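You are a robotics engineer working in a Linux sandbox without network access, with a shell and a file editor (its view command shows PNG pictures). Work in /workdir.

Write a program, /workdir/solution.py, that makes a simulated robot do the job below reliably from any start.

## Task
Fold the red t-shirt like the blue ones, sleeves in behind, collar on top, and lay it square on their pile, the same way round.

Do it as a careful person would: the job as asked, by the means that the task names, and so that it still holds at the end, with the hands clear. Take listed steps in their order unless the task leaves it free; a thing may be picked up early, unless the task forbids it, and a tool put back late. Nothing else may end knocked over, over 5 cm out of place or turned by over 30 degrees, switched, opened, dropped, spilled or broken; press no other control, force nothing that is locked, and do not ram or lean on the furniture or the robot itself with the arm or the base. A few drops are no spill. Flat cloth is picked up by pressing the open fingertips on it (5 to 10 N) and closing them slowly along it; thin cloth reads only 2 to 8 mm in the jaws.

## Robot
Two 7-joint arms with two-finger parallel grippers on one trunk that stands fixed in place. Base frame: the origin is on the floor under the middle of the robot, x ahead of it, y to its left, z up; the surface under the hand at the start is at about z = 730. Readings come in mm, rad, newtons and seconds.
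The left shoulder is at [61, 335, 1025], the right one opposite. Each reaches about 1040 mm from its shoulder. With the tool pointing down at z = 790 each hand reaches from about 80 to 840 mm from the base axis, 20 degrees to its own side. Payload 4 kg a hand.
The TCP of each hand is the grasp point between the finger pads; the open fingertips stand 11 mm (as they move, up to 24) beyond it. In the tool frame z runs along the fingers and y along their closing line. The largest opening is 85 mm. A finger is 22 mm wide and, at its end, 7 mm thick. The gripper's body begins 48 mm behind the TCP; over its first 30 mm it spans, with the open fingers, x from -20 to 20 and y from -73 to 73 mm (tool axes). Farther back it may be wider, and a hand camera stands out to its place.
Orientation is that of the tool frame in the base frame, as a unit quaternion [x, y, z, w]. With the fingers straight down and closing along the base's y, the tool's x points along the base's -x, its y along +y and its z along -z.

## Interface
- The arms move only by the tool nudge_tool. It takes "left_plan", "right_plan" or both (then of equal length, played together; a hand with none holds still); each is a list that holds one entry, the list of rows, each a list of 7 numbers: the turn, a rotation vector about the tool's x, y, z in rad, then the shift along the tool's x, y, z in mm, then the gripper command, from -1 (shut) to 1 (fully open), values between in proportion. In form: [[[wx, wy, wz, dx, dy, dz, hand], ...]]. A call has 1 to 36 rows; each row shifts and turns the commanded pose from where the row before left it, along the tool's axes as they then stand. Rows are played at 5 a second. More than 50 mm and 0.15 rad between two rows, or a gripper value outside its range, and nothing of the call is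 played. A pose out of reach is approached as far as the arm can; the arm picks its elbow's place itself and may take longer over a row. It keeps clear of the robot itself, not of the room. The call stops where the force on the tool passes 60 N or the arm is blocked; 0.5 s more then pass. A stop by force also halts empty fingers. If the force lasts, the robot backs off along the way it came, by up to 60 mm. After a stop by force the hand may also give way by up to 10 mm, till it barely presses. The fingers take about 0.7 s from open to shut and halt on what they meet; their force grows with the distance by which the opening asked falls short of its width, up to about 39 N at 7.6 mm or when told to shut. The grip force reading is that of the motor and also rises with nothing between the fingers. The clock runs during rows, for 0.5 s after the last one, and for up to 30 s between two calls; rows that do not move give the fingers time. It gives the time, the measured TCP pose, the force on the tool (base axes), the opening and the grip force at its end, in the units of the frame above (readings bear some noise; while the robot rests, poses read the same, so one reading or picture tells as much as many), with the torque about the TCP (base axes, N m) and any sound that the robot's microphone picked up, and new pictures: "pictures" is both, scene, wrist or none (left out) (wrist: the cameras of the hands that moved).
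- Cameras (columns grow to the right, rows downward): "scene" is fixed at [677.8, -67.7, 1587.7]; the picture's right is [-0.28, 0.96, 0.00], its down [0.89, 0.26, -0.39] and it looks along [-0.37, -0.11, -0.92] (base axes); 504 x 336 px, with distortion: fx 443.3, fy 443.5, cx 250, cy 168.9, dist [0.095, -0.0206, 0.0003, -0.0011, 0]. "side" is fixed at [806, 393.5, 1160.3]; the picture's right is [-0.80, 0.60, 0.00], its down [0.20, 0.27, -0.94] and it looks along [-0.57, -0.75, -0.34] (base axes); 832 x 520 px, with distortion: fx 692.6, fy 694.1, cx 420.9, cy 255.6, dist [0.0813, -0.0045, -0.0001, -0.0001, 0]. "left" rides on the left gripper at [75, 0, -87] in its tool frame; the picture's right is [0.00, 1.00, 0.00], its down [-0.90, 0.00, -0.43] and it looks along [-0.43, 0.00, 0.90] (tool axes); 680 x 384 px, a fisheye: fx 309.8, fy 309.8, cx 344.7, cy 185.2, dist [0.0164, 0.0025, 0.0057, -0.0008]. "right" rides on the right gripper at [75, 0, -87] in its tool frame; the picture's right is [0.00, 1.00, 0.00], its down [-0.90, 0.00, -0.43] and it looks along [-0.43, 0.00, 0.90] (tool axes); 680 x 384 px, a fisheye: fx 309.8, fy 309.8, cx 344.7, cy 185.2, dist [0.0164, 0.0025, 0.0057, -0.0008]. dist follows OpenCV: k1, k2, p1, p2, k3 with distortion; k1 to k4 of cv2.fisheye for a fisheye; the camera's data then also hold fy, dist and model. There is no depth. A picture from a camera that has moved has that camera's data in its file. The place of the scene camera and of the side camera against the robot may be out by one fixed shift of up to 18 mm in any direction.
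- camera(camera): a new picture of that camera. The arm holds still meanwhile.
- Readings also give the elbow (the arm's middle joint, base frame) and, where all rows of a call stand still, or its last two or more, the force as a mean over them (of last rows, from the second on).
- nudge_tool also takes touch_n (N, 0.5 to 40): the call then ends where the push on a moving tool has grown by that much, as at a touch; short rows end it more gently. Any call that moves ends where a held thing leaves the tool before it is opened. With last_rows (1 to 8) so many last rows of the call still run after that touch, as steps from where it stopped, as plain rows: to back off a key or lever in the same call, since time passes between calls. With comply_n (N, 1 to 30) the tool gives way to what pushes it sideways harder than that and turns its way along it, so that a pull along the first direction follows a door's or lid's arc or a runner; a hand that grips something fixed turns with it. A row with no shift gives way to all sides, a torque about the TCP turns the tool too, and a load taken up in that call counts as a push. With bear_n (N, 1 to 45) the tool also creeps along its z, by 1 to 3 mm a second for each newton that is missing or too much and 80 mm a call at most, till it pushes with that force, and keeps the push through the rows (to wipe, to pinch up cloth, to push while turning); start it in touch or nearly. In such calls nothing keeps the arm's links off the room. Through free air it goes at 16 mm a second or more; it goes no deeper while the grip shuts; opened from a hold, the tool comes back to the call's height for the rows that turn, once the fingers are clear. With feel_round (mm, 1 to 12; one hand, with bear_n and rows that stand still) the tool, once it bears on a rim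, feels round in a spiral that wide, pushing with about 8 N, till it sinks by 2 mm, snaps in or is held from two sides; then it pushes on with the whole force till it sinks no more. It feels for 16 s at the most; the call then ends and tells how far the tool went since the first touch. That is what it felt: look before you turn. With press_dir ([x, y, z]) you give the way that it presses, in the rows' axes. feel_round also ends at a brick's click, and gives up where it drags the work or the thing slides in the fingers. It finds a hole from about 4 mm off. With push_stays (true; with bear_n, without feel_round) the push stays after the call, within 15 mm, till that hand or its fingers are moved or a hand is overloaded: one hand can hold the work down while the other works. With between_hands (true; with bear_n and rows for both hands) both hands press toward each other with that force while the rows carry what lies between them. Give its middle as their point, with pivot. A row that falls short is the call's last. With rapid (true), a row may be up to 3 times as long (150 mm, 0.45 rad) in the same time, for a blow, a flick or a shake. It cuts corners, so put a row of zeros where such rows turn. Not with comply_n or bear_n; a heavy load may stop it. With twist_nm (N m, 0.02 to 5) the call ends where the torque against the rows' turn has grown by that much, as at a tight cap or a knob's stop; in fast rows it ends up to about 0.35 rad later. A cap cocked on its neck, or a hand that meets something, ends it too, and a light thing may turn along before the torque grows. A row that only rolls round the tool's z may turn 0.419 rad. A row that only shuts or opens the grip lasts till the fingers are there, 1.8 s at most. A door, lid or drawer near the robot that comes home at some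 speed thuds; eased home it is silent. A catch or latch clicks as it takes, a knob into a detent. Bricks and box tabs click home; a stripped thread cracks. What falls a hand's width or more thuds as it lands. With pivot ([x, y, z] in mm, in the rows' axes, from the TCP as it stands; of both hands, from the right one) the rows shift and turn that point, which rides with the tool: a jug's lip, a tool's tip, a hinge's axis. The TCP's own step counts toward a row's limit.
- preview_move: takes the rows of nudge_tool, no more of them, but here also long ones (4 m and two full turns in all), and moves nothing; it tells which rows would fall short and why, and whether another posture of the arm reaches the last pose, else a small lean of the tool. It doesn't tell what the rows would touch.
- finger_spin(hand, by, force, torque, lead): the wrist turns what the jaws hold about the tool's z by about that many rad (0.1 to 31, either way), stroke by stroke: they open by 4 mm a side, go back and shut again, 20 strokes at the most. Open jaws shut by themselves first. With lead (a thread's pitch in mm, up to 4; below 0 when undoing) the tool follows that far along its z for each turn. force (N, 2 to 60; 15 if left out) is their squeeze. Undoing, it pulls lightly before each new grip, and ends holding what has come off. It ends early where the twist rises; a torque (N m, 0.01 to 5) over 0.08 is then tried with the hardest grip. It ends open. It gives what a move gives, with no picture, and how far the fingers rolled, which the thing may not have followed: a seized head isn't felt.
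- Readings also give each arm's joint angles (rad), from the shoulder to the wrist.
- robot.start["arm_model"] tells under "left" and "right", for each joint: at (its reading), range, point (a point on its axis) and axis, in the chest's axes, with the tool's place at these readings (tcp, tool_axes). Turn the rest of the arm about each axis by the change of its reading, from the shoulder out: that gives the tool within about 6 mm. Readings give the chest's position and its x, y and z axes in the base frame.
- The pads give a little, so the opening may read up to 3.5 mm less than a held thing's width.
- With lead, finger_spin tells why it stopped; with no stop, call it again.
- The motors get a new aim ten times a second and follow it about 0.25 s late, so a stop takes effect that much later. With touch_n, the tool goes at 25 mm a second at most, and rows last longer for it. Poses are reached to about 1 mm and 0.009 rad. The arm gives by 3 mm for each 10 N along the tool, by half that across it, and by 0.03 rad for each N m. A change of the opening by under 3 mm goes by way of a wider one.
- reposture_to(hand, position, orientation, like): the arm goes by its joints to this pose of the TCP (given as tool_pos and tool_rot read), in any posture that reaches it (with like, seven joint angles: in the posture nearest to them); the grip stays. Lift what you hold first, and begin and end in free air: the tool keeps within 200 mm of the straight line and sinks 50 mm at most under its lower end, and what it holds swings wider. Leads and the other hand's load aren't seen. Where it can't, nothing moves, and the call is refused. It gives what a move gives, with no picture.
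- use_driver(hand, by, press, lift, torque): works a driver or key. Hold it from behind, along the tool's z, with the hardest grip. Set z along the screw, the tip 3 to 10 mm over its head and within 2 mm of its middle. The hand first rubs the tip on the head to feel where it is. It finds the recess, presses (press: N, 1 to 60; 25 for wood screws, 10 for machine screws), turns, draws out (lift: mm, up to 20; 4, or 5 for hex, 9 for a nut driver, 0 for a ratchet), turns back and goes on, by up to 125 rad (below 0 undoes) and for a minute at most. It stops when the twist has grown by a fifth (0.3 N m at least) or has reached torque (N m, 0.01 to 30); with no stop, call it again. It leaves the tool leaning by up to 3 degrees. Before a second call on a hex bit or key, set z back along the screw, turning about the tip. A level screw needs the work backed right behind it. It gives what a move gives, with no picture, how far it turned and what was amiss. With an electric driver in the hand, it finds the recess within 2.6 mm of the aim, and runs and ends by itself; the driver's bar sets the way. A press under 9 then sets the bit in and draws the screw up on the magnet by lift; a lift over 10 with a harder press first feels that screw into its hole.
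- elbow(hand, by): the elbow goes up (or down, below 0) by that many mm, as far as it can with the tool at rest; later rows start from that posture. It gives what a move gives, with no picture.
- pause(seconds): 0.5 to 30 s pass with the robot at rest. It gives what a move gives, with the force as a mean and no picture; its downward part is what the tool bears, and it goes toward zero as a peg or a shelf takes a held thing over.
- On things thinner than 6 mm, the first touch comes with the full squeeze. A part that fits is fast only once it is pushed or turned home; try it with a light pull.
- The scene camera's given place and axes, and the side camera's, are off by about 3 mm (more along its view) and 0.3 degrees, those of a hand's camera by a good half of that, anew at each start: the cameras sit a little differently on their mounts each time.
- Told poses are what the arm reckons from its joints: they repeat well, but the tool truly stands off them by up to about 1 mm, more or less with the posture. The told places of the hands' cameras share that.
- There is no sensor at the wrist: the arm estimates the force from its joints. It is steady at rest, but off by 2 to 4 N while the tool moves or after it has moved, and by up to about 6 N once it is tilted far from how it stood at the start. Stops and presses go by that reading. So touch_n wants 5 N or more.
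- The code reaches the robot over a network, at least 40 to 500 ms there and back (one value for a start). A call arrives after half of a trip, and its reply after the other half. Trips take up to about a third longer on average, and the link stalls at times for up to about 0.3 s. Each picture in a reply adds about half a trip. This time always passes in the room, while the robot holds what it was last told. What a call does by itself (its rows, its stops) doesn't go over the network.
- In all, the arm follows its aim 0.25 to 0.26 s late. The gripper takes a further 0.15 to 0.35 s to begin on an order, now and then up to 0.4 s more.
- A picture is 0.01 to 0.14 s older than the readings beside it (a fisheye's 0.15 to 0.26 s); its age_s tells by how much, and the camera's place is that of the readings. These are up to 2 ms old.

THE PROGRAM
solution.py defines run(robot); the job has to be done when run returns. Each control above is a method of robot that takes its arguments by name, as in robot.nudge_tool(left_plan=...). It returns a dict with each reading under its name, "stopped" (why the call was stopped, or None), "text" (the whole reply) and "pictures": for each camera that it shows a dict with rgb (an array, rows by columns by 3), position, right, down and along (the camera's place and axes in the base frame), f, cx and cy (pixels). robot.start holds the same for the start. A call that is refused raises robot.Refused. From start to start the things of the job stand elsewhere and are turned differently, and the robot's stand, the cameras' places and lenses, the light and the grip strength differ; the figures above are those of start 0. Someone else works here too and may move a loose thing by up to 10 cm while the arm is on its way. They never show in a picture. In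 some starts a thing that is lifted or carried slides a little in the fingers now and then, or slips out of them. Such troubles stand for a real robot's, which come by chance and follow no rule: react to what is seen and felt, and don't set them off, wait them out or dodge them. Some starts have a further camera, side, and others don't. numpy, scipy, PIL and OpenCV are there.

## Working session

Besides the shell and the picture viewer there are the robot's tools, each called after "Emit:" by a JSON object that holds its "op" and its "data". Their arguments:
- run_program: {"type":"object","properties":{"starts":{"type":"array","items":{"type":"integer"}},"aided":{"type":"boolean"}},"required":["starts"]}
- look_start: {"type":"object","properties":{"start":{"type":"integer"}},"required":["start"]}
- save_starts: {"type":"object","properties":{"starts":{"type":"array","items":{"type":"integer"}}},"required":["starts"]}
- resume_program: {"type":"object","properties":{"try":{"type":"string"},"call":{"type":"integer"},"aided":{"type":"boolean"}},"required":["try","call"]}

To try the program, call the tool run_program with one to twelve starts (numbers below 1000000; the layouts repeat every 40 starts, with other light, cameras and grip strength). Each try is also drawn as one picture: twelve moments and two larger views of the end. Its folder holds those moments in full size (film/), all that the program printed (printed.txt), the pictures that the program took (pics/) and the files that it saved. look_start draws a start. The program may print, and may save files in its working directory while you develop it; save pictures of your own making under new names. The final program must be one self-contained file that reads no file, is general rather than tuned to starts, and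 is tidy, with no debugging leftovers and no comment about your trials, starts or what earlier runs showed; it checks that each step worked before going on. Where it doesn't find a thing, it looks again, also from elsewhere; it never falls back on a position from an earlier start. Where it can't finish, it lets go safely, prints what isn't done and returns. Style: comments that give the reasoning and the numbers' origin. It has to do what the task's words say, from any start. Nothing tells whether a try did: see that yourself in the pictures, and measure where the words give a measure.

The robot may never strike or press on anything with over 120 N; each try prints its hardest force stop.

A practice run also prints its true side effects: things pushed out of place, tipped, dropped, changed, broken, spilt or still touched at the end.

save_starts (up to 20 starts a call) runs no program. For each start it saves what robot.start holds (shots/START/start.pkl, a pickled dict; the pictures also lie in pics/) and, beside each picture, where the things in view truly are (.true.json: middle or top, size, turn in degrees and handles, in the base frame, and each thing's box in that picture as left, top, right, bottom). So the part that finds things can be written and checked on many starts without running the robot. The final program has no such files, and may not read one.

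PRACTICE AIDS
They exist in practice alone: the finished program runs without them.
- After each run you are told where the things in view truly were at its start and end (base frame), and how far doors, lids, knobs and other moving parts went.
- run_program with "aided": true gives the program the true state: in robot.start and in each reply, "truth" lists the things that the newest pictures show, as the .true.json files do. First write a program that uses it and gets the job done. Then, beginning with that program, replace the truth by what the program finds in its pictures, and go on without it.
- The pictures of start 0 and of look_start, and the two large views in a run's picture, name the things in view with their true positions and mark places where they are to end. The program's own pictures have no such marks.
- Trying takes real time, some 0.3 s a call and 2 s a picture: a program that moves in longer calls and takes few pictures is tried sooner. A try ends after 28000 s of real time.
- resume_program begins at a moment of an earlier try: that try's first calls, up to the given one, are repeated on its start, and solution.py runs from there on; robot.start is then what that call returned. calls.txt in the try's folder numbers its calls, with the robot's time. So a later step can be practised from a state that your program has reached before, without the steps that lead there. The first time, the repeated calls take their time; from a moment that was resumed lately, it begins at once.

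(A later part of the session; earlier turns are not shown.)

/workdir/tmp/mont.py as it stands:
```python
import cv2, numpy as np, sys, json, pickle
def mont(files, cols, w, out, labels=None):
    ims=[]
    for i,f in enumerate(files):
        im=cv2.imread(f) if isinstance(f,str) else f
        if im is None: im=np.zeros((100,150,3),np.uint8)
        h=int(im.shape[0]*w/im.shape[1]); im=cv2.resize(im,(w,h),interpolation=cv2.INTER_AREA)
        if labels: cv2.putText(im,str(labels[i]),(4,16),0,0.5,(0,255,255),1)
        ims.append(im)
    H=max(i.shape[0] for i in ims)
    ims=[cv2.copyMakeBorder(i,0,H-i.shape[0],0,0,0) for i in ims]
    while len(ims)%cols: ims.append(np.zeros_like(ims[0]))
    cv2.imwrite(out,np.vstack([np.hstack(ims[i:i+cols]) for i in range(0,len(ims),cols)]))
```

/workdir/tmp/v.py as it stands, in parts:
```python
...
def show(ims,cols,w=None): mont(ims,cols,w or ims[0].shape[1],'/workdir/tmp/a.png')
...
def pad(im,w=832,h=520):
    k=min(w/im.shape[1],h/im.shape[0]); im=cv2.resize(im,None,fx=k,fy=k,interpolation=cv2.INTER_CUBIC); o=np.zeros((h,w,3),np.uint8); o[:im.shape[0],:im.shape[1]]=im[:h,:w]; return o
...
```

```bash
cd /workdir; sed -n 1,330p src/e_steps.py
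```

```text
# ---------------------------------------------------------------------------------------------
# The steps
# ---------------------------------------------------------------------------------------------
# Cloth that hangs from the hands is laid flat by lowering them along a 45 degree line: it then
# neither slides nor buckles, and the face that looks the way they go comes to lie downward.
LAYING = 30.0       # mm a row while laying


def spot(hand, at, bench, way=None):
    """A pinch at a point, closing across `way` if the hand can stand upright there.

    Else it leans outward about its closing line, so that both fingertips press. By the back wall
    it must: a lean of 28 degrees draws the camera back over the fingertips.
    """
    out = outward(hand, at)
    lean = max(lean_needed(hand, at, bench.surface(at)), 28 if at.real > bench.back - 150 else 0)
    if lean > 50:
        raise Setback(f"the {hand} hand cannot get down to the cloth")
    # The camera stands out 110 mm at most: by the side wall it is not turned.
    turn = (angle(way / out) + 90) % 180 - 90 if way and lean == 0 and at.imag > bench.right + 190 else 0
    return pose(at, bench.surface(at), angle(out) + turn, lean * out)


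def ridge(hand, at, bench, way, lean=0):
    """A pinch that raises a ridge along `way`, the camera standing out that way too.

    The hand leans along the ridge by as near to `lean` as reach allows. A lean across it
    lifts one fingertip off the cloth, so that counts five times as much, and stays small.
    """
    along, across = np.meshgrid(np.arange(-24, 43, 3), np.arange(-14, 15))
    leans = (along + 1j * across) * way
    cost = np.where(in_reach(hand, at, bench.surface(at), leans), np.abs(along - lean) + 5 * np.abs(across), np.inf)
    if np.isinf(cost.min()):
        raise Setback(f"the {hand} hand cannot get down to the cloth")
    return pose(at, bench.surface(at), nearest_turn(angle(way), angle(outward(hand, at))), leans.flat[np.argmin(cost)])


def on_one_level(bench, choices, way):
    """The first of these places for a ridge along `way` where the pile's edge doesn't lift one fingertip."""
    levels = bench.pile.outside(choices[:, None] + 21j * way * np.array([1, -1]))
    return choices[np.argmax(np.minimum(np.maximum(levels.min(axis=1), -levels.max(axis=1)), 22))]


def shortfall(hand, at, height, way, most_lean=125):
    """By how far a place must be shifted along `way` for the hand to get there with room to spare."""
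    return next((shift for shift in range(0, 600, 10)
                 if lean_needed(hand, at + shift * way + 25 * outward(hand, at), height) <= most_lean), 600)


def leaning(hand, p, lean):
    """A pose with as much of this lean as the arm can manage: near its shoulder the wrist cannot draw back far."""
    leans = lean * np.linspace(1, 0, 9)
    return pose(p[AT], p[HEIGHT], p[ROLL], leans[np.argmax(in_reach(hand, p[AT], p[HEIGHT].real, leans))])


def tucked(hand, at, height):
    """A plain pose with a lean that draws the camera back over the fingertips, away from a wall."""
    return plain(hand, at, height) + pose(0, 0, 0, 28 * outward(hand, at))


def abreast(x, y, span, height):
    """Poses of both hands side by side, the left one at (x, y)."""
    return {"left": plain("left", complex(x, y), height), "right": plain("right", complex(x, y - span), height)}


def span_of(arms):
    left, right = (arms.pose(h) for h in HANDS)
    return np.hypot(*np.abs(left - right)[[AT, HEIGHT]])


def trailing_tip(arms, bench, view):
    """The end of the cloth that trails to the left; it is looked at again if the picture may cut it off."""
    for _ in range(3):
        if not view.red.any():
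            break
        cloth = view.places[view.red]
        tip = cloth[np.argmax(cloth.imag)]
        if view.seen[np.abs(view.places - tip) < 25].all():
            view.keep("tail", [tip])  #DEV
            return Tip.of(view, tip)
        view = bench.view(arms.look({"left": eye("left", tip, 470)}))
    raise Setback("the shirt's trailing end was not seen")


def open_out(arms, bench, corner):
    """Take a crumpled shirt by a corner, and work along to a hold on one side's shoulder and hem."""
    # Hung from a hem corner the shirt is 790 mm long, and its lowest point is the opposite sleeve.
    # Drawn over the bench, that point trails last, where the other hand can pinch it.
    hang = complex(bench.near + 320, bench.left - 150)
    hang -= 1j * shortfall("right", hang, 825, -1j)
    aside = complex(hang.real - 60, max(hang.imag, corner[AT].imag) + 340)
    arms.pinch({"right": corner}, others={"left": plain("left", aside, 370, OPEN)})
    arms.move({"right": arms.pose("right", up=150)}, {"right": plain("right", hang, 815)}, settle=3)
    pictures = arms.look({"right": plain("right", hang - 600j, 340), "left": eye("left", hang - 130j, 470)})
    arms.check_hold("right")
    tail = trailing_tip(arms, bench, bench.view(pictures[1:]))
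    arms.pinch({"left": spot("left", tail.within(22), bench)})

    # Held by the two, the shirt hangs doubled, and its deeper half (550 mm with the sag) ends in the
    # other sleeve. The hands keep their distance: that much the cloth between them is known to allow.
    span = span_of(arms)
    x, y = max(bench.near + 50, 330), bench.left - 70
    arms.move({"left": arms.pose("left", up=120)}, abreast(x, y, span, 610), settle=3)
    end = complex(x + 480, y - 60)
    arms.move(abreast(x + 20, y, span, 540), abreast(x + 410, y, span, 170), {"left": tucked("left", end, 25)}, step=LAYING)
    arms.check_hold(*HANDS)
    arms.release("left")
    view = bench.view(arms.look({"left": eye("left", complex(x + 250, y - span / 2), 530)}))
    match = Rim(view).match()
    held = arms.pose("right")[AT]
    side = min((1, -1), key=lambda side: abs(match.at(HEM_CORNER, side) - held))
    shoulder = match.shoulder_hold(side)
    note("diagonal: span", span, "score", match.score, "way", angle(match.way), "side", side, "corner off", abs(match.at(HEM_CORNER, side) - held), "shoulder", shoulder)  #DEV
    view.keep("diag", [match.at(shoulder, side)] if shoulder else [], match.at(POINTS)[match.gaps < 14])  #DEV
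    # If the right hand has a hem corner, the body runs 40 degrees off the fold, and that side's sleeve lies flat.
    as_meant = abs(angle(match.way) - 130) < 22 and abs(match.at(HEM_CORNER, side) - held) < 210
    if as_meant and shoulder and match.score > 70 and match.shows(side, "cuff") > 0.5:
        arms.pinch({"left": spot("left", match.at(shoulder, side), bench)})
        lay_side(arms, bench, abs(shoulder - HEM_CORNER) - 32)
    else:
        arms.move({"right": tucked("right", held + 110, 35)}, step=LAYING)
        arms.release("right")
        pass_on(arms, bench, end)


def pass_on(arms, bench, tip):
    """Draw the tip that the left hand had out toward the right one, which begins anew with it.

    Having hung lowest, it is a hem corner, or else a sleeve: then a hem corner hangs lowest next time.
    """
    note("pass_on")  #DEV
    place = complex(max(bench.near + 70, 330), bench.left - 280)
    aside = plain("right", complex(400, min(place.imag - 380, -335)), 350, OPEN)
    arms.pinch({"left": spot("left", tip, bench)}, others={"right": aside})
    arms.move({"left": arms.pose("left", up=200)}, {"left": plain("left", place + 150 * unit(tip - place), 170)},
              {"left": plain("left", place, 15), "step": LAYING})
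    arms.check_hold("left")
    arms.release("left")


def turn_over(arms, bench, shoulder, corner, span):
    """Take up a side by its shoulder and hem corner, and lay the shirt out anew."""
    arms.pinch({"left": spot("left", shoulder, bench), "right": corner})
    lay_side(arms, bench, span)


def lay_side(arms, bench, span):
    """Lay the shirt, held by one side, from the back toward the robot: its other side comes out flat."""
    # The collar hangs 95 mm beyond the left hand. It may pass the things on the left behind, where they stand farther off.
    y = bench.left - 65
    x = bench.back - 100
    x -= shortfall("left", complex(x, y), 650, -1)
    arms.move({h: arms.pose(h, up=130) for h in HANDS}, abreast(x, y, span - 10, 650), settle=3)
    span = arms.tighten()
    # The sleeve hangs 560 mm deep. Only the far half must be flat: over the last stretch the
    # left hand draws away from those things, and the rest sinks in folds.
    arms.move(abreast(x - 15, y, span, 565), abreast(x - 350, y, span, 240),
              abreast(x - 480, y - 90, span - 90, 30), step=LAYING)
    arms.check_hold(*HANDS)
    arms.release(*HANDS)


class Line:
    """A line of cloth held between the hands, which turn with it so as not to twist the cloth.

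    Its `way` points from the right hand to the left one.
    """

    def __init__(self, arms, stretch=0):
        self.arms = arms
        left, right = self.start = np.array([arms.pose(h) for h in HANDS])
        self.middle, self.way = (left[AT] + right[AT]) / 2, unit(left[AT] - right[AT])
        self.span = abs(left[AT] - right[AT]) + stretch

    def at(self, middle, height, way=None, lean=0j):
        way = way or self.way
        return {hand: pose(middle + end * self.span * way, height, p[ROLL] + angle(way / self.way), lean)
                for hand, end, p in zip(HANDS, (0.5, -0.5), self.start)}

    def carry(self, clear, middle, height, way, lean=0j):
        """Lift it straight to `clear`, and take it to hang still at a place, turning in small steps."""
        parts = np.linspace(0, 1, 5)[1:]
        self.arms.move(self.at(self.middle, clear),
                       *(self.at(self.middle + (middle - self.middle) * part, clear + (height - clear) * part,
                                 self.way * toward(angle(way / self.way) * part), lean * part) for part in parts), settle=3)


def place_for_strip(bench, side, width):
    """The middle and direction with which the strip best fits the free room, aslant.

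    Aslant, the hands can take it side by side afterward. Each cost is a trespass in mm, weighted.
    """
    way, x, y = np.meshgrid(toward(np.arange(30, 61, 5)), np.arange(200, 460, 10), np.arange(150, 550, 10))
    way, middle = way.ravel(), (bench.near + x + 1j * (bench.left - y)).ravel()
    outline = (np.linspace(-345, 345, 15)[:, None] + np.array([-0.5j, 0.5j]) * (width + 20)).ravel()
    cloth = middle[:, None] + way[:, None] * outline
    # The holds farthest from their shoulders: the left hand's now, and the right hand's in the cross fold.
    left_far = np.abs(middle + way * (295 + 0.5j * side * width) - SHOULDER["left"])
    right_far = np.abs(middle - way * (25 + 0.4j * width) - SHOULDER["right"])

    def over(excess):
        return np.maximum(excess, 0).reshape(len(middle), -1).max(axis=1)
    cost = (over(bench.near - 30 - cloth.real) + 3 * over(cloth.real - bench.back + 40)
            + 3 * over(cloth.imag - bench.left - 45) + 0.5 * np.maximum(10 - bench.pile.outside(cloth), 0).sum(axis=1)
            + 0.2 * over(left_far - 800) + 2 * over(left_far - 930) + 1.5 * over(right_far - 725) + 0.2 * angle(way))
    if bench.things.size:
        cost += 2 * over(50 - cKDTree(xy(bench.things)).query(xy(cloth))[0])
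    best = np.argmin(cost)
    note("strip at", middle[best] - complex(bench.near, bench.left), angle(way[best]), "cost", cost[best])  #DEV
    return middle[best], way[best]


def fold_lengthwise(arms, bench, view, match, corner, side):
    """Fold both sides, with their sleeves, in behind, in one move.

    Pinched up along one fold line, that side drops behind the front. The far side hangs lowest:
    it is laid down going backward, and the front is then laid forward over it.
    """
    width = bench.pile.width - 10       # round folds and the later steps make it some 25 mm wider
    fold = 1j * (width / 2 + 3)         # the pinch itself takes up a little cloth
    # The cloth may lie a little drawn in, so the upper pinch is measured from the shoulder's edge as it lies.
    upper = view.rim_along(match.at(-120 + fold, side), match.way) - 22 * match.way
    lower = on_one_level(bench, corner.at(np.arange(20, 75, 5) - LENGTH + fold, side), match.way)
    # The cameras stand out toward the collar, where they end on top as the hands lean; unless the wrist can't roll so far.
    camera = match.way * (1 if abs(angle(match.way / outward("left", upper))) < 145 else -1)
    note("J pinch", upper, lower, "u", ((lower - match.origin) / match.way).real, "off pile", bench.pile.outside(lower))  #DEV
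    arms.pinch({"left": ridge("left", upper, bench, camera), "right": ridge("right", lower, bench, match.way)})
    line = Line(arms, stretch=10)
    middle, way = place_for_strip(bench, side, width)
    forward = 1j * side * way
    end = middle + forward * width / 2 + way * (LENGTH / 2 + ((line.middle - match.origin) / match.way).real)
    # The sleeve's tip hangs 363 mm and half the width below the hands. They turn back where the
    # far fold line has reached the bench: 25 mm beyond it and 15 mm higher, as the cloth bends in a curve.
    turning = end - forward * (width + 25)
    line.carry(250, turning + forward * 235, width + 250, way)
    line.span = arms.tighten()
    arms.move(line.at(turning, width + 15, way), line.at(end - forward * 25, 25, way),
              {**line.at(end, 8, way), "step": 14}, step=28)
    arms.check_hold(*HANDS)
    arms.release(*HANDS)


def pinch_both_edges(arms, bench, view, box, behind, inside, way, lean=0, tilt=0):
    """Pinch a folded shirt so far `behind` its collar and `inside` both its sides, raising ridges along `way`."""
    own, along = box.local(view.places[view.red]), box.length / 2 - behind
    across = own.imag[np.abs(own.real - along) < 15]
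    arms.pinch({hand: ridge(hand, box.at(complex(along, edge - side * inside)), bench, way, lean)
                + pose(0, 0, 0, -1j * side * tilt * box.way)
                for hand, edge, side in zip(HANDS, (across.max(), across.min()), (1, -1))}, width=DEEP_PINCH)
    return Line(arms)


def fold_across(arms, bench, view, strip):
    """Pinch the strip up where its cross fold belongs, draw the hem end in, and roll it under."""
    # The round fold and the laying on the pile take up about 24 mm of the length.
    line = pinch_both_edges(arms, bench, view, strip, bench.pile.length + 24, 46, -1j * strip.way)
    # At this height 130 mm of the collar end still lie on the bench, which keeps the side folds shut.
    path = [(10, 40), (215, 250), (230, 250), (-40, 230), (-220, 35), (-235, 15)]
    arms.move(*(line.at(line.middle + strip.way * along, height) for along, height in path), step=LAYING)
    arms.check_hold(*HANDS)
    arms.release(*HANDS)


def lay_on_pile(arms, bench, view, packet):
    """Carry the folded shirt by both its edges, with all their layers, and lay it on the pile, fold first."""
    pile, top = bench.pile, bench.pile_top
    # The hem end lies beneath from 140 mm behind the collar. Fingers that pinch tilted inward and
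    # carry upright arch the cloth between them, and the arch holds the collar up.
    line = pinch_both_edges(arms, bench, view, packet, 162, 21, packet.way, lean=-10, tilt=13)
    way, own = pile.way * line.way / packet.way, packet.local(line.middle)
    rear = packet.length / 2 + own.real
    # The collar end droops all the same, and would land in pleats. So it is let down beyond the pile, to be
    # drawn back over its edge in the next step. Where the left hand cannot reach, all is laid to the left.
    end = pile.at(complex(pile.length / 2 - 25, own.imag))
    short = 1j * pile.way * shortfall("left", end + way * line.span / 2, top + 25, 1j * pile.way, most_lean=66)
    line.carry(top + rear + 35, end + short - pile.way * (rear - 10), top + rear + 35, way)
    snap(arms, "hang")  #DEV
    # The hands lean ahead to keep the collar from being swept under; the right one a little
    # to the right, since its elbow would else swing toward the wall.
    ahead = {"left": pile.way, "right": toward(max(angle(outward("right", end - way * line.span / 2)) - 6, -20))}
    legs = [{h: leaning(h, p, lean * ahead[h]) for h, p in line.at(end + short - pile.way * back, top + height, way).items()}
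            for back, height, lean in ((rear - 10, rear - 10, 0), (30, 65, 22), (0, 25, 22))]
    arms.move(*legs[:-1], {**legs[-1], "step": 15}, step=LAYING)
    arms.check_hold(*HANDS)
    if short:
        arms.release("left")
        arms.move({"right": arms.pose("right") - pose(short, 0, 0)}, step=15)
        arms.check_hold("right")
    arms.release(*(h for h in HANDS if arms.holds(h)))
    snap(arms, "laid")  #DEV


def draw_square(arms, bench, view, end):
    """Draw the folded shirt to its place on the pile by the corners of its collar end (1) or its fold (-1).

    Drawn by the fold, all its loose ends trail, and are combed flat.
    """
    pile, top, way = bench.pile, bench.pile_top, end * bench.pile.way
    own = pile.local(view.places[view.red])
    across = own.imag[end * own.real > np.max(end * own.real) - 110]
    middle = (across.max() + across.min()) / 2
    # The holds are beside the collar, 100 mm from the middle line. There the shoulders' edge lies
    # 21 mm behind the collar's tips, and the fold 5 mm before the pile's end.
    inside, behind = (23, 21) if end > 0 else (20, 5)
    holds, goals = {}, {}
    for hand, side in zip(HANDS, (100j, -100j)):
        holds[hand] = view.rim_along(pile.at(1j * middle + side + 40 * (end < 0)), way) - inside * way
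        goals[hand] = pile.at(side) + way * (pile.length / 2 + BLUR - behind - inside)
    note("MEND", end, np.array([pile.local(v) for v in holds.values()]), np.array([pile.local(v) for v in goals.values()]))  #DEV

    def draw(corners):
        """`corners` tells by hand which corner it takes."""
        arms.pinch({h: ridge(h, holds[c], bench, pile.way) if lean_needed(h, holds[c], top) < 14 else spot(h, holds[c], bench)
                    for h, c in corners.items()}, width=PINCH + 5)
        held = {h: arms.pose(h, up=22) for h in corners}
        drawn = {h: held[h] + pose(goals[c] - holds[c], 0, 0) for h, c in corners.items()}
        snap(arms, "pinched")  #DEV
        arms.move(held, drawn, {h: p - pose(0, 18, 0) for h, p in drawn.items()}, step=15)
        arms.check_hold(*corners)
        arms.release(*corners)
    if max(lean_needed("left", at, top) for at in (holds["left"], goals["left"])) <= 50:
        draw({"left": "left", "right": "right"})
    else:
        # The right hand takes both corners in turn: first the one that pulls the cloth, rather than pushes it.
        for corner in HANDS[::1 if middle < 0 else -1]:
            draw({"right": corner})
    snap(arms, "drawn")  #DEV
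```

```bash
cd /workdir; sed -n '331,$p' src/e_steps.py
```

```text
def let_go(arms, bench):
    """After a setback: put down what the hands still hold, over the free room, and get clear."""
    holding = [h for h in HANDS if arms.holds(h)]
    empty = [h for h in HANDS if h not in holding]
    try:
        # An arm may have been stopped by its elbow meeting the wall, so that goes up first.
        for hand in HANDS:
            if arms.swing(hand) > 45:
                arms.call("elbow", hand=hand, by=200)
        if empty:
            arms.move({h: arms.pose(h, up=max(0, 200 - arms.pose(h)[HEIGHT].real), gap=OPEN) for h in empty})
        if holding:
            # Two hands draw a fifth nearer each other, in case the cloth between them is overstretched.
            now = np.array([arms.pose(h) for h in holding])
            places = complex(bench.near + 330, bench.left - 340) + 0.8 * (now[:, AT] - now[:, AT].mean())
            aside = {h: plain(h, complex(380, SHOULDER[h].imag + (150 if h == "left" else -50)), 400, OPEN) for h in empty}
            arms.move({**aside, **{h: plain(h, at, max(now[:, HEIGHT].real.mean(), 150)) for h, at in zip(holding, places)}},
                      {h: plain(h, at, 90) for h, at in zip(holding, places)})
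    except Setback as why:
        print(f"While putting the shirt down, {why}.")
        note("let_go:", why)  #DEV
    try:
        if holding:
            arms.release(*holding)
    except Setback as why:
        print(f"While letting go, {why}.")
        note("let_go2:", why)  #DEV
def snap(arms, tag, c="side"):  #DEV
    if not DEV_SNAP: return  #DEV
    try: r = arms.robot.camera(camera=c)  #DEV
    except arms.robot.Refused: r = arms.robot.camera(camera="scene")  #DEV
    snap.n = getattr(snap, "n", 0) + 1; arms.n += 1  #DEV
    cv2.imwrite(f"snap_{snap.n:02d}_{tag}.png", list(r["pictures"].values())[0]["rgb"][..., ::-1])  #DEV
    for t in r.get("truth") or []:  #DEV
        if "red t" in t["name"]: note("   snap", tag, np.array(t["own_corners"] + [t["neck"]], int).tolist(), t["top_z"])  #DEV
DEV_SNAP = True  #DEV
```

```bash
cd /workdir; cat src/f_run.py; cat tmp/ed.py; cat tmp/off.py; cat tmp/t7.py; cat tmp/t4.py
```

```text
# ---------------------------------------------------------------------------------------------
# Choosing the step
# ---------------------------------------------------------------------------------------------
STEPS = 30          # looks in all: a fold takes five to ten
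MENDS = 4           # times that an end is laid anew on the pile before the shirt is folded anew


def fitting_steps(bench, taken, setbacks):
    """Look, and give the steps that fit what is seen, the best first, each with its arguments; None when done."""
    view, top = bench.survey()
    if not view.shows_shirt():
        raise Setback("the red shirt was not seen")
    outline = bench.pile._replace(length=bench.pile.length + 2 * BLUR, width=bench.pile.width + 2 * BLUR)
    if top.shows_shirt() and outline.outside(view.places[view.red].mean()) < 0:
        laid = Folded(top, outline.way)
        mends = next(k for k, step in enumerate([*taken[::-1], None]) if step is not draw_square)
        top.keep("onpile", [*outline.corners()], laid.box.corners())  #DEV
        note("PACKET misfit", laid.misfit(outline) * 100, (laid.box.corners() - outline.corners()) / outline.way, "mends", mends)  #DEV
        # The aim is well within what is allowed; with each mend less of a margin will do.
        if laid.misfit(outline) < 0.7 + 0.3 * mends / MENDS:
            yield None
        if mends < MENDS and laid.print_shows > 0.5 and abs(laid.box.width - outline.width) < 60 and laid.box.length < outline.length + 60:
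            collar, fold = laid.off_ends(outline)
            yield draw_square, top, 1 if collar > fold and taken[-1:] != [lay_on_pile] else -1
    else:
        # The steps leave the collar between the pile's direction and 60 degrees to the left.
        shirt = Folded(view, toward(28))
        if shirt.neat(outline.width):
            view.keep("box", [], shirt.box.corners())  #DEV
            if shirt.box.length > LENGTH - 40:
                yield fold_across, view, shirt.box
            elif -30 < shirt.box.length - outline.length < 45:
                yield lay_on_pile, view, shirt.box

    rim = Rim(view)
    match, tips = rim.match(), tips_of(view)
    side = max((1, -1), key=lambda side: match.shows(side, "side", "sleeve", "shoulder"))
    corner = rim.hem_corner(match, side)
    shoulder = match.shoulder_hold(side)
    front = view.print_on(view.red, near=match.at(PRINT))[1]
    note("MATCH score", match.score, "way", angle(match.way), "side", side, "corner", 100 * bool(corner), "shoulder", shoulder, "front", front * 100, {e: int(100 * match.shows(side, e)) for e in ("hem", "side", "armpit", "cuff", "sleeve", "shoulder", "neck")})  #DEV
    view.keep("see", [match.at(PRINT), tips[0].at], match.at(POINTS)[match.gaps < 14])  #DEV
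    flat = match.score > 75 and (match.shows(side, "armpit") > 0.5 or front > 0.4)
    if flat and shoulder and 15 < angle(match.way) < 150:
        if front > 0.2 and corner and match.shows(side, "shoulder") > 0.5:
            yield fold_lengthwise, view, match, corner, side
        # Where the hem corner doesn't lie flat, it is most likely the sharpest tip thereabouts.
        holds = [tip.within(20) for tip in tips if abs(tip.at - match.at(HEM_CORNER, side)) < 130]
        if corner:
            holds = [on_one_level(bench, corner.at(HEM_CORNER + np.arange(18, 70, 5) - 26j, side), match.way)]
        if holds:
            span = min(abs(shoulder - HEM_CORNER) - 28, abs(match.at(shoulder, side) - holds[0]))
            yield turn_over, match.at(shoulder, side), ridge("right", holds[0], bench, match.way), span
    # A true hem corner is the best to begin with. Mere tips are taken in turn, lest a bad one be tried for ever.
    starts = [(corner.at(HEM_CORNER + 17 - 17j, side), None)] if flat and corner else []
    starts += [(tip.within(depth), tip.inward) for depth in (12, 60) for tip in tips[setbacks // 2 % 3:]]
    for at, way in starts:
        clear = at.real > bench.near + 20 and at.imag > bench.right + 100 and abs(bench.pile.outside(at)) > 30
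        if clear and lean_needed("right", at, 0) < 45:
            yield open_out, spot("right", at, bench, way)
    raise Setback("no corner of the shirt is within reach")


def run(robot):
    arms, bench, taken, setbacks = Arms(robot), None, [], 0
    DEV_T0[0] = arms.reading["time"]  #DEV
    for left in range(STEPS, 0, -1):
        try:
            bench = bench or Bench(arms)
            for choice in fitting_steps(bench, taken, setbacks):
                if choice is None:
                    print("The red shirt lies folded on the pile.")
                    note("DONE")  #DEV
                    return
                # A step that has led nowhere four times running gives way to the next best.
                step, *arguments = choice
                if step is open_out or taken[-4:].count(step) < 4:
                    break
            # To begin anew with too few steps left would only leave the shirt in a worse state.
            if left < (6 if step is open_out else 2):
                break
            if step in DEV_STOP: return  #DEV
            if arms.reading["time"] > DEV_T0[0] + DEV_T and step in (open_out, turn_over): return  #DEV
            if step is open_out and taken[-1:] in ([lay_on_pile], [draw_square]) and not DEV_REDO: return  #DEV
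            taken.append(step)
            note("STEP", step.__name__)  #DEV
            step(arms, bench, *arguments)
            setbacks = 0
        except Setback as why:
            setbacks += 1
            print(f"Trying again, since {why}.")
            note("SETBACK", why)  #DEV
            let_go(arms, bench)
    print("The red shirt does not lie neatly folded on the pile: it did not come right in the steps allowed.")
DEV_T0, DEV_T, DEV_REDO = [0], 230, False  #DEV
DEV_STOP = ()  #DEV
def sub(f,a,b):
    s=open(f).read(); assert s.count(a)==1,(f,a,s.count(a)); open(f,'w').write(s.replace(a,b))
def between(f,a,b,new):
    s=open(f).read(); i=s.index(a); j=s.index(b,i); open(f,'w').write(s[:i]+new+s[j:])
A,B,C,D,E,F=['/workdir/src/'+n+'.py' for n in ('a_head','b_arms','c_see','d_shirt','e_steps','f_run')]
import os,sys,json,glob,re,numpy as np,cv2
os.chdir('/workdir/tmp')
exec(open('/workdir/solution.py').read())
def note(*a): print(*[np.round(v, 1) if isinstance(v, (float, complex, np.ndarray, np.floating)) else v for v in a])
def loadp(f):
    j=json.load(open(f[:-4]+'.json')); p={k:(np.array(v) if isinstance(v,list) else v) for k,v in j.items()}; p['rgb']=cv2.imread(f)[...,::-1].copy(); return p
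def wrist(d): return [f for f in sorted(glob.glob(f'/workdir/runs/{d}/pics/*.png')) if f.endswith(('left.png','right.png'))]
def bench_of(d):
    L=open(f'/workdir/runs/{d}/log.txt').read(); B=Bench.__new__(Bench)
    w=re.search(r'bench near.*',L).group(0).split(); B.near,B.back,B.right,B.left=[float(w[i]) for i in (2,4,6,8)]
    w=re.search(r'pile measured.*',L).group(0).split(); B.pile=Box(complex(w[2]),toward(float(w[3])),float(w[4]),float(w[5])); B.pile_top=float(w[7]); B.things=np.array([])
    return B
exec(open('/workdir/tmp/off.py').read())
note=lambda *a:0
def lastbefore(d,step):
    # the survey pictures just before a step
    L=open(f'/workdir/runs/{d}/log.txt').read().split('\n'); return L
def surveys(d):
    W=wrist(d); out=[]; i=0
    n=lambda f:int(os.path.basename(f)[:3])
    for i in range(len(W)-3):
        if [f.split('_')[-1][0] for f in W[i:i+4]]==list('lrlr') and n(W[i])==n(W[i+1]) and n(W[i+2])==n(W[i+3]) and n(W[i+2])-n(W[i])<=2:
            P=[loadp(f) for f in W[i:i+4]]
            if abs(P[0]['position'][2]-1250)<15 and P[2]['position'][0]>P[0]['position'][0]+150 and abs(P[2]['position'][2]-1250)<60: out.append((n(W[i+2]),P))
    return out
if __name__=='__main__':
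  for d in sys.argv[1:]:
    B=bench_of(d)
    for n,P in surveys(d):
        v=B.view(P)
        if not v.shows_shirt(): continue
        f=Folded(v,toward(45))
        if f.box.length>600 and f.box.width<340 and f.print_shows>0.6:
            own=f.box.local(v.places[v.red]); c=f.print_off.imag
            rows=[own.imag[abs(f.box.length/2-own.real-u)<3]-c for u in range(50,651,60)]
            print(d,n,'L',round(f.box.length),'\n   far ',*[f'{r.max(initial=0):4.0f}' for r in rows],'\n   near',*[f'{-r.min(initial=0):4.0f}' for r in rows],'\n   sum ',*[f'{np.ptp(r) if r.size else 0:4.0f}' for r in rows])
import sys
exec(open('/workdir/tmp/v.py').read())
ims=[]
for s in sys.argv[2:]:
    d=glob.glob(f'/workdir/runs/{int(sys.argv[1]):03d}_start{s}')[0].split('/')[-1]
    q=seq(d,380)[1:6]; ims+=q+[np.zeros_like(q[0])]*(5-len(q))
show(ims,5,380)
```

```bash
cd /workdir; cat tmp/v.py tmp/lg.py tmp/s.py; ls runs | tr '\n' ' '; cat dev/expJ.py; python3 tmp/lg.py 030 2>&1 | cut -c1-220 | head -150
```

```text
import sys,glob,os; sys.path.insert(0,'/workdir/tmp')
from mont import *
from geo import *
exec(open('/workdir/dev/known.py').read())
def pics(d,c='*'): return [f for f in sorted(glob.glob(f'/workdir/runs/{d}/pics/*_{c}.png')) if 'scene' not in f and 'side' not in f or c in('scene','side')]
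def sid(d): return int(d.split('start')[1].split('_')[0])%40
def top(d,i=-1,c='*',res=2,z=732):
    f=pics(d,c)[i]; k=KNOWN[sid(d)][1]; b=dict(x0=k[0]-220,x1=k[0]+600,y0=k[1]-1000,y1=k[1]+120,res=res)
    im=grid(ortho(load(f),z=z,**b),**b); cv2.putText(im,d+' '+os.path.basename(f),(30,im.shape[0]-8),0,0.5,(255,255,0),1); return im
def raw(d,i=-1,c='*'):
    f=pics(d,c)[i]; im=cv2.imread(f); cv2.putText(im,d+' '+os.path.basename(f),(30,im.shape[0]-8),0,0.6,(255,255,0),1); return im
def runs(n): return sorted([os.path.basename(p) for p in glob.glob(f'/workdir/runs/{n:03d}_*')],key=sid)
def show(ims,cols,w=None): mont(ims,cols,w or ims[0].shape[1],'/workdir/tmp/a.png')
def tops(d,name,scale=1.0,g=True):
    f=sorted(glob.glob(f'/workdir/runs/{d}/top_{name}_*.png'))
    if not f: return np.zeros((380,550,3),np.uint8)
    f=f[0]; x1,y1=map(int,f[:-4].split('_')[-2:]); im=cv2.imread(f); res=2/scale
    im=cv2.resize(im,None,fx=scale,fy=scale,interpolation=cv2.INTER_CUBIC if scale>1 else cv2.INTER_AREA)
    if g: grid(im,x0=x1-im.shape[0]*res+res,x1=x1,y0=y1-im.shape[1]*res+res,y1=y1,res=res)
    cv2.putText(im,d+' '+name,(30,im.shape[0]-8),0,0.5,(255,255,0),1); return im
def T(d,name,k=0,w=440,crop=None):
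    f=sorted(glob.glob(f'/workdir/runs/{d}/top_[0-9][0-9]{name}_*.png'))
    if len(f)<=k: return np.zeros((int(w*760/1160),w,3),np.uint8)
    im=cv2.imread(f[k])
    im=cv2.resize(im,(w,int(w*760/1160)),interpolation=cv2.INTER_AREA if w<580 else cv2.INTER_CUBIC)
    cv2.putText(im,d[4:]+' '+os.path.basename(f[k]).split('_')[1],(4,im.shape[0]-5),0,0.45,(255,255,0),1); return im
def seq(d,w=440):
    n=len(glob.glob(f'/workdir/runs/{d}/top_*.png')); return [T(d,'*',k,w) for k in range(n) if 'wide' not in sorted(glob.glob(f'/workdir/runs/{d}/top_*.png'))[k]]
def snaps(d,only=None):
    ims=[]
    for f in sorted(glob.glob(f'/workdir/runs/{d}/snap_*.png')):
        if only and not any(o in f for o in only): continue
        im=cv2.imread(f); im=cv2.resize(im,(832,520)); cv2.putText(im,os.path.basename(f),(10,25),0,0.8,(255,255,0),2); ims.append(im)
    return ims
def pad(im,w=832,h=520):
    k=min(w/im.shape[1],h/im.shape[0]); im=cv2.resize(im,None,fx=k,fy=k,interpolation=cv2.INTER_CUBIC); o=np.zeros((h,w,3),np.uint8); o[:im.shape[0],:im.shape[1]]=im[:h,:w]; return o
def TT(d,name,k=0):
    f=sorted(glob.glob(f'/workdir/runs/{d}/top_[0-9][0-9]{name}_*.png'))
    if len(f)<=k: return np.zeros((520,832,3),np.uint8)
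    im=pad(cv2.imread(f[k])); cv2.putText(im,d[4:]+' '+os.path.basename(f[k]).split('_')[1],(4,im.shape[0]-8),0,0.8,(255,255,0),2); return im
def allt(d): 
    fs=[f for f in sorted(glob.glob(f'/workdir/runs/{d}/top_*.png')) if 'wide' not in f]; out=[]
    for f in fs:
        im=pad(cv2.imread(f)); cv2.putText(im,d[4:]+' '+os.path.basename(f).split('_')[1],(4,im.shape[0]-8),0,0.8,(255,255,0),2); out.append(im)
    return out
import sys,glob,re
n=int(sys.argv[1]); ids=sys.argv[2:]
for d in sorted(glob.glob(f'/workdir/runs/{n:03d}_*'),key=lambda p:int(re.search(r'start(\d+)',p).group(1))):
    if ids and re.search(r'start(\d+)',d).group(1) not in ids: continue
    out=[]; last=''; L=open(d+'/log.txt').read().split('\n'); m=''
    for i,l in enumerate(L):
        if l.startswith('  #'): last=l.split()[0]
        if l.startswith('MATCH'):
            w=l.split(); m=f"[s{w[2]} w{float(w[4]):.0f} sd{w[6]} c{float(w[8]):.0f} sh{'N' if w[10]=='None' else 'y'} f{float(w[12]):.0f}]"
        if l.startswith('depth'): m+='d'+l.split()[1]
        if l.startswith('STEP'):
            nx=[x for x in L[i:] if x.startswith('  #')]
            o=re.findall(r' o([\d.]+)',nx[1]) if len(nx)>1 else ''
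            out.append(f"\n   {last} {m} {l.split()[1]} {o}"); m=''
        if l.startswith('diagonal'):
            w=l.split(); out.append(f"diag(span{float(w[2]):.0f} s{w[4]} w{float(w[6]):.0f} sd{w[8]} off{float(w[11]):.0f} {'N' if w[13]=='None' else 'y'})")
        if l.startswith('SETBACK'): out.append('!'+last+l[7:60])
        if l.startswith(('PACKET','DONE')): out.append('\n   '+l[:150])
        if l.startswith("SEE") and float(l.split()[-1])>60 and float(l.split()[5])<350: out.append('\n      '+l[4:])
    print(d.split('/')[-1],' '.join(out))
import sys
exec(open('/workdir/tmp/v.py').read())
d=runs(int(sys.argv[1]))[0] if sys.argv[1].isdigit() else sys.argv[1]
k=int(sys.argv[2]) if len(sys.argv)>2 else 1
crop=eval(sys.argv[3]) if len(sys.argv)>3 else (250,70,520,325)
ims=[]
for f in sorted(glob.glob(f'/workdir/runs/{d}/snap_*.png')):
    im=cv2.imread(f)
    if crop and im.shape[1]>800: x,y,w,h=crop; im=im[y:y+h,x:x+w]
    im=pad(im); cv2.putText(im,os.path.basename(f),(10,25),0,0.8,(255,255,0),2); ims.append(im)
ims+=(allt(d)[-k:] if k else [])
show(ims,3,600)
L=open(f'/workdir/runs/{d}/log.txt').read().split('\n')
i=next((i for i,l in enumerate(L) if l.startswith('STEP')),0)
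print('\n'.join(l[:190] for l in L[i:] if 'MATCH' not in l and 'corner flat' not in l and 'truth' not in l and ' l19 ' not in l))
002_start1 004_start3 005_start21 005_start3 005_start32 005_start9 006_start0 006_start14 006_start21 006_start3 006_start32 006_start34 006_start7 006_start9 007_start7 008_start0 009_start0 010_start0 011_start0 011_start1 012_start0 012_start1 012_start10 012_start12 012_start14 012_start17 012_start19 012_start2 012_start34 012_start4 012_start6 012_start8 013_start0 013_start10 013_start14 013_start17 013_start19 013_start20 013_start26 013_start34 013_start4 013_start6 013_start7 013_start8 014_start40 014_start42 014_start44 014_start46 014_start50 014_start54 014_start57 014_start59 014_start60 014_start66 014_start74 014_start77 015_start101 015_start102 015_start81 015_start83 015_start85 015_start89 015_start91 015_start92 015_start93 015_start95 015_start96 015_start98 016_start91 017_start91 018_start91 019_start91 020_start91 021_start91 022_start91 023_start91 024_start91 025_start91 026_start91 027_start91 028_start91 029_start91 030_start120 030_start122 030_start125 030_start127 030_start129 030_start133 030_start137 030_start138 030_start146 030_start148 030_start154 030_start157 031_start91 DEV_STOP = (open_out, turn_over, fold_lengthwise, fold_across); STEPS = 4
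030_start120 
   #12 [s51.3 w167 sd-1 c0 shy f0] open_out ['85.1', '6.5'] diag(span609 s91.7 w132 sd1 off141 y) 
   #36 [s115.0 w85 sd-1 c0 shy f90] turn_over ['7.2', '2.3'] 
   #54 [s99.4 w27 sd-1 c0 shy f0] open_out ['85.1', '0.0'] !#56 the right hand holds no cloth !#58 the left hand did not get to its place !#60 the left hand did not get to its place !#63 the left hand did not get to its 
030_start122 
   #12 [s48.3 w176 sd-1 c0 shy f0] open_out ['85.3', '6.8'] !#15 a move was stopped: stopped in row 20 (right hand):  
   #20 [s43.6 w-178 sd1 c0 shy f0] open_out ['85.3', '6.5'] diag(span572 s104.9 w-113 sd1 off650 N) 
   #40 [s74.6 w-122 sd-1 c0 shy f0] open_out ['85.3', '4.9'] diag(span604 s116.8 w133 sd1 off92 y)
030_start125 
   #12 [s49.8 w159 sd-1 c0 shy f0] open_out ['85.2', '4.0'] diag(span576 s100.5 w130 sd1 off134 y) 
   #37 [s117.3 w85 sd-1 c100 shy f100] fold_lengthwise ['7.2', '2.0'] 
      box (590.3+198j) 47.7 669.4 300.0 sticks [14.3  5.4  2.5] print off (2.9-16.1j) 99.6 
   #55  fold_across ['8.0', '6.8'] 
      box (512+125.8j) 48.4 383.1 306.5 sticks [9.8 3.1 3.8] print off (-0.2-24.3j) 99.3 
   #63 [s67.4 w-14 sd-1 c0 shy f0] open_out ['85.2', '2.5'] diag(span392 s62.3 w-43 sd1 off705 y)
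030_start127 
   #12 [s50.1 w144 sd-1 c0 shy f0] open_out ['85.3', '6.8'] !#19 a move was stopped: stopped in row 3 (left hand): th 
   #27 [s67.8 w-34 sd1 c0 shy f0] open_out ['85.3', '1.9'] diag(span647 s129.1 w136 sd1 off74 y) 
   #56 [s122.0 w91 sd-1 c100 shy f0] turn_over ['2.7', '3.5'] 
   #70 [s93.4 w96 sd-1 c100 shy f20] turn_over ['5.7', '6.8']
030_start129 
   #12 [s49.6 w-170 sd-1 c0 shy f0] open_out ['85.3', '4.3'] diag(span667 s91.8 w124 sd1 off89 y) 
   #37 [s126.7 w87 sd-1 c100 shy f100] fold_lengthwise ['4.3', '4.7'] 
      box (544.7+45.8j) 31.6 690.5 290.6 sticks [12.   3.5  6.5] print off (-1.2-19.9j) 100.0 
   #54  fold_across ['6.5', '6.5'] 
      box (461-11.7j) 31.0 379.4 299.8 sticks [3.4 5.1 1.7] print off (4.7-22j) 99.4 
   #62 [s66.8 w92 sd1 c0 shy f6] open_out ['85.3', '7.9'] !#65 a move was stopped: stopped in row 4 (right hand): t 
      box (460.3-14.6j) 32.0 380.1 301.0 sticks [2.1 8.7 1.7] print off (4.2-18.9j) 99.7 
   #71  lay_on_pile ['7.2', '8.3'] 
      box (445.5-401.5j) -2.6 321.2 306.3 sticks [13.6  1.7  3. ] print off (67.6-20.8j) 100.0 
   PACKET misfit 246.2 [-47.7 +3.2j -61.5-12.8j   3.4+17.7j -10.5 +1.7j] mends 0 
   #82  lay_end_anew ['4.3', '6.5'] 
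      box (482.2-408j) 1.7 360.8 309.6 sticks [ 3.4 10.   3.2] print off (46.5-15.1j) 96.1 
   PACKET misfit 129.1 [-2.6+10.8j  6.4 -8.7j  8.8 +0.4j 17.7-19.1j] mends 1 
   #91  lay_end_anew ['5.0', '6.1'] 
      box (478.1-405.3j) 1.5 348.7 315.1 sticks [ 5.3 12.5  3.5] print off (63.7-12.8j) 84.9 
   PACKET misfit 176.8 [-12.4+15.6j  -4.2 -9.4j  11.1 +6.5j  19.3-18.4j] mends 2 
   #100  lay_end_anew ['6.8', '6.8'] 
      box (491.6-398.9j) -0.0 342.0 318.0 sticks [ 2. 10.  2.] print off (69.8-9.8j) 71.2 
   PACKET misfit 194.0 [ 2.+19.j  2. -9.j 32.+19.j 32. -9.j] mends 3 
   #109  lay_end_anew ['7.2', '6.5'] 
      box (493-392.5j) -6.1 328.2 334.3 sticks [13.3  8.8  3.7] print off (87.7-13.3j) 62.2 
   PACKET misfit 243.7 [ 13.3+15.2j -22.1-27.2j  59. +50.j   23.5 +7.6j] mends 4
030_start133 
   #12 [s54.7 w-175 sd-1 c0 shy f0] open_out ['85.2', '7.2'] diag(span650 s114.7 w126 sd1 off103 y) 
   #36 [s120.9 w86 sd-1 c0 shy f100] open_out ['85.2', '5.5'] diag(span461 s83.0 w121 sd1 off209 y) 
   #58 [s78.1 w159 sd1 c0 shy f0] open_out ['85.2', '6.0'] diag(span519 s107.2 w114 sd1 off197 y)
030_start137 
   #12 [s52.7 w142 sd-1 c0 shy f0] open_out ['85.1', '4.0'] diag(span572 s67.1 w-104 sd-1 off681 y) 
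   #32 [s89.7 w-111 sd1 c0 shy f0] open_out ['84.8', '2.9'] diag(span588 s61.4 w99 sd1 off92 y) 
   #52 [s71.0 w60 sd-1 c0 shy f0] open_out ['85.1', '6.1'] diag(span544 s99.9 w120 sd1 off165 y)
030_start138 
   #12 [s51.2 w168 sd-1 c0 shy f0] open_out ['85.1', '6.4'] diag(span626 s79.0 w134 sd1 off132 y) 
   #37 [s113.9 w88 sd-1 c100 shy f87] fold_lengthwise ['6.7', '2.9'] 
      box (502.6+105.5j) 33.4 684.8 273.0 sticks [ 4.   4.  15.4] print off (-5.5-6.9j) 100.0 
   #54  fold_across ['8.0', '8.3'] 
      box (416+46.6j) 30.4 374.5 282.4 sticks [6.7 3.4 2.5] print off (6.5-15.5j) 100.0 
   #62  lay_on_pile ['6.4', '8.8'] 
      box (395.8-350.7j) 1.5 332.4 288.5 sticks [9.7 2.8 3.7] print off (50-12.9j) 100.0 
   PACKET misfit 191.8 [-47.9+1.7j -43.2-1.j   -5.2-3.8j  -0.4-6.5j] mends 0 
   #74  lay_end_anew ['6.7', '8.0'] 
      box (429.5-350.8j) 1.6 365.1 283.1 sticks [6.  2.2 2.6] print off (33.9-6.9j) 97.8 
   PACKET misfit 94.1 [ 1.7-0.5j  7.3+2.1j 11.8-7.8j 17.4-5.1j] mends 1 
   #83  lay_end_anew ['8.0', '8.0'] 
      box (431.3-346.8j) 1.4 364.9 291.3 sticks [9.4 2.6 3.1] print off (36-3.7j) 84.2 
   PACKET misfit 99.9 [ 4. +6.8j  8.5+1.3j 14.2+1.2j 18.7-4.3j] mends 2 
   #92  lay_end_anew ['8.0', '5.6'] 
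      box (434.3-344.2j) 1.5 362.7 296.6 sticks [9.2 2.9 4. ] print off (43.6-0.2j) 77.2 
   PACKET misfit 121.1 [ 5.8+12.2j 10.7 +1.4j 18.2 +6.2j 23.1 -4.6j] mends 3 
   #102  lay_end_anew ['8.8', '6.4'] 
      box (432.5-351.9j) 5.6 346.9 309.9 sticks [ 1.7 16.2  3.2] print off (65.5+10.3j) 68.0 
   PACKET misfit 181.9 [-15.9+22.9j  11.3 -0.1j  13.7 -7.7j  40.9-30.6j] mends 4
030_start146 
   #12 [s50.6 w169 sd-1 c0 shy f0] open_out ['85.2', '6.8'] !#15 a move was stopped: stopped in row 18 (right hand):  
   #20 [s49.0 w87 sd1 c0 shy f0] open_out ['85.2', '6.5'] diag(span628 s129.9 w-138 sd1 off544 y) 
   #40 [s82.0 w-128 sd-1 c0 shy f0] open_out ['84.9', '3.1'] diag(span606 s115.3 w141 sd1 off142 y) 
   #63 [s95.5 w91 sd-1 c0 shy f0] turn_over ['3.1', '3.1'] 
   #84 [s107.3 w94 sd-1 c100 shy f60] fold_lengthwise ['3.7', '3.7'] 
      box (557+45.9j) 45.4 689.7 298.4 sticks [8.3 4.7 4.1] print off (-9.4-31.5j) 100.0
030_start148 
   #12 [s51.8 w150 sd-1 c0 shy f0] open_out ['85.2', '2.8'] diag(span591 s84.1 w-3 sd-1 off392 N) 
   #32 [s84.2 w3 sd-1 c100 shN f0] open_out ['85.2', '6.0'] diag(span655 s95.3 w135 sd1 off156 y) 
   #58 [s112.1 w89 sd-1 c0 shy f100] turn_over ['2.8', '4.0']
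030_start154 
   #12 [s53.7 w173 sd-1 c0 shy f0] open_out ['85.2', '6.8'] diag(span601 s83.3 w128 sd1 off131 y) 
   #35 [s109.0 w86 sd-1 c0 shy f91] turn_over ['3.2', '2.7'] 
   #53 [s74.8 w94 sd-1 c0 shy f0] open_out ['85.2', '5.3'] diag(span571 s75.4 w115 sd1 off108 y)
030_start157 
   #12 [s51.6 w-177 sd-1 c0 shy f0] open_out ['85.2', '6.0'] diag(span683 s95.5 w130 sd1 off98 y) 
   #38 [s120.2 w95 sd-1 c0 shy f100] turn_over ['5.2', '2.8'] 
   #52 [s83.9 w96 sd-1 c100 shy f0] open_out ['85.2', '2.8'] diag(span643 s82.5 w94 sd1 off183 y)
```

```bash
cd /workdir; for s in 120 133 148 154 157 127 146 125 129 138; do echo $s; ls runs/030_start$s | grep top_ | tr '\n' ' '; echo; done
```

```text
120
top_01wide_1120_800.png top_02see_946_472.png top_03tail_946_472.png top_04diag_946_472.png top_05see_946_472.png top_06see_946_472.png 
133
top_01wide_1120_800.png top_02see_900_517.png top_03tail_900_517.png top_04diag_900_517.png top_05see_900_517.png top_06tail_900_517.png top_07diag_900_517.png top_08see_900_517.png top_09tail_900_517.png top_10diag_900_517.png top_11see_900_517.png 
148
top_01wide_1120_800.png top_02see_902_467.png top_03tail_902_467.png top_04diag_902_467.png top_05see_902_467.png top_06tail_902_467.png top_07diag_902_467.png top_08see_902_467.png top_09see_902_467.png 
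154
top_01wide_1120_800.png top_02see_1048_671.png top_03tail_1048_671.png top_04diag_1048_671.png top_05see_1048_671.png top_06see_1048_671.png top_07tail_1048_671.png top_08diag_1048_671.png top_09see_1048_671.png 
157
top_01wide_1120_800.png top_02see_1000_622.png top_03tail_1000_622.png top_04diag_1000_622.png top_05see_1000_622.png top_06see_1000_622.png top_07tail_1000_622.png top_08diag_1000_622.png top_09see_1000_622.png 
127
top_01wide_1120_800.png top_02see_894_620.png top_03tail_894_620.png top_04see_894_620.png top_05tail_894_620.png top_06diag_894_620.png top_07see_894_620.png top_08see_894_620.png top_09see_894_620.png 
146
top_01wide_1120_800.png top_02see_950_521.png top_03see_950_521.png top_04tail_950_521.png top_05diag_950_521.png top_06see_950_521.png top_07tail_950_521.png top_08diag_950_521.png top_09see_950_521.png top_10see_950_521.png top_11see_950_521.png 
125
top_01wide_1120_800.png top_02see_948_666.png top_03tail_948_666.png top_04diag_948_666.png top_05see_948_666.png top_06box_948_666.png top_07see_948_666.png top_08tail_948_666.png top_09diag_948_666.png top_10see_948_666.png 
129
top_01wide_1120_800.png top_02see_944_477.png top_03tail_944_477.png top_04diag_944_477.png top_05see_944_477.png top_06box_944_477.png top_07see_944_477.png top_08box_944_477.png top_09onpile_814_-63.png top_10onpile_814_-63.png top_11onpile_814_-63.png top_12onpile_814_-63.png top_13onpile_814_-63.png top_14see_944_477.png 
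138
top_01wide_1120_800.png top_02see_896_543.png top_03tail_896_543.png top_04diag_896_543.png top_05see_896_543.png top_06box_896_543.png top_07box_896_543.png top_08onpile_759_-8.png top_09onpile_759_-8.png top_10onpile_759_-8.png top_11onpile_759_-8.png top_12onpile_759_-8.png top_13see_896_543.png 
```

```bash
cd /workdir; cat > tmp/q1.py <<'E'
exec(open('/workdir/tmp/v.py').read())
L=[(120,5),(133,5),(148,8),(154,5),(157,5),(125,5),(129,5),(138,5),(146,10)]
ims=[]
for s,k in L:
    f=glob.glob(f'/workdir/runs/030_start{s}/top_{k:02d}*')[0]; im=cv2.imread(f); im=pad(im,660,430); cv2.putText(im,f'{s} {k}',(5,420),0,0.7,(255,255,0),2); ims.append(im)
show(ims,3,660)
E
python3 tmp/q1.py
```

```text
(no output)
```

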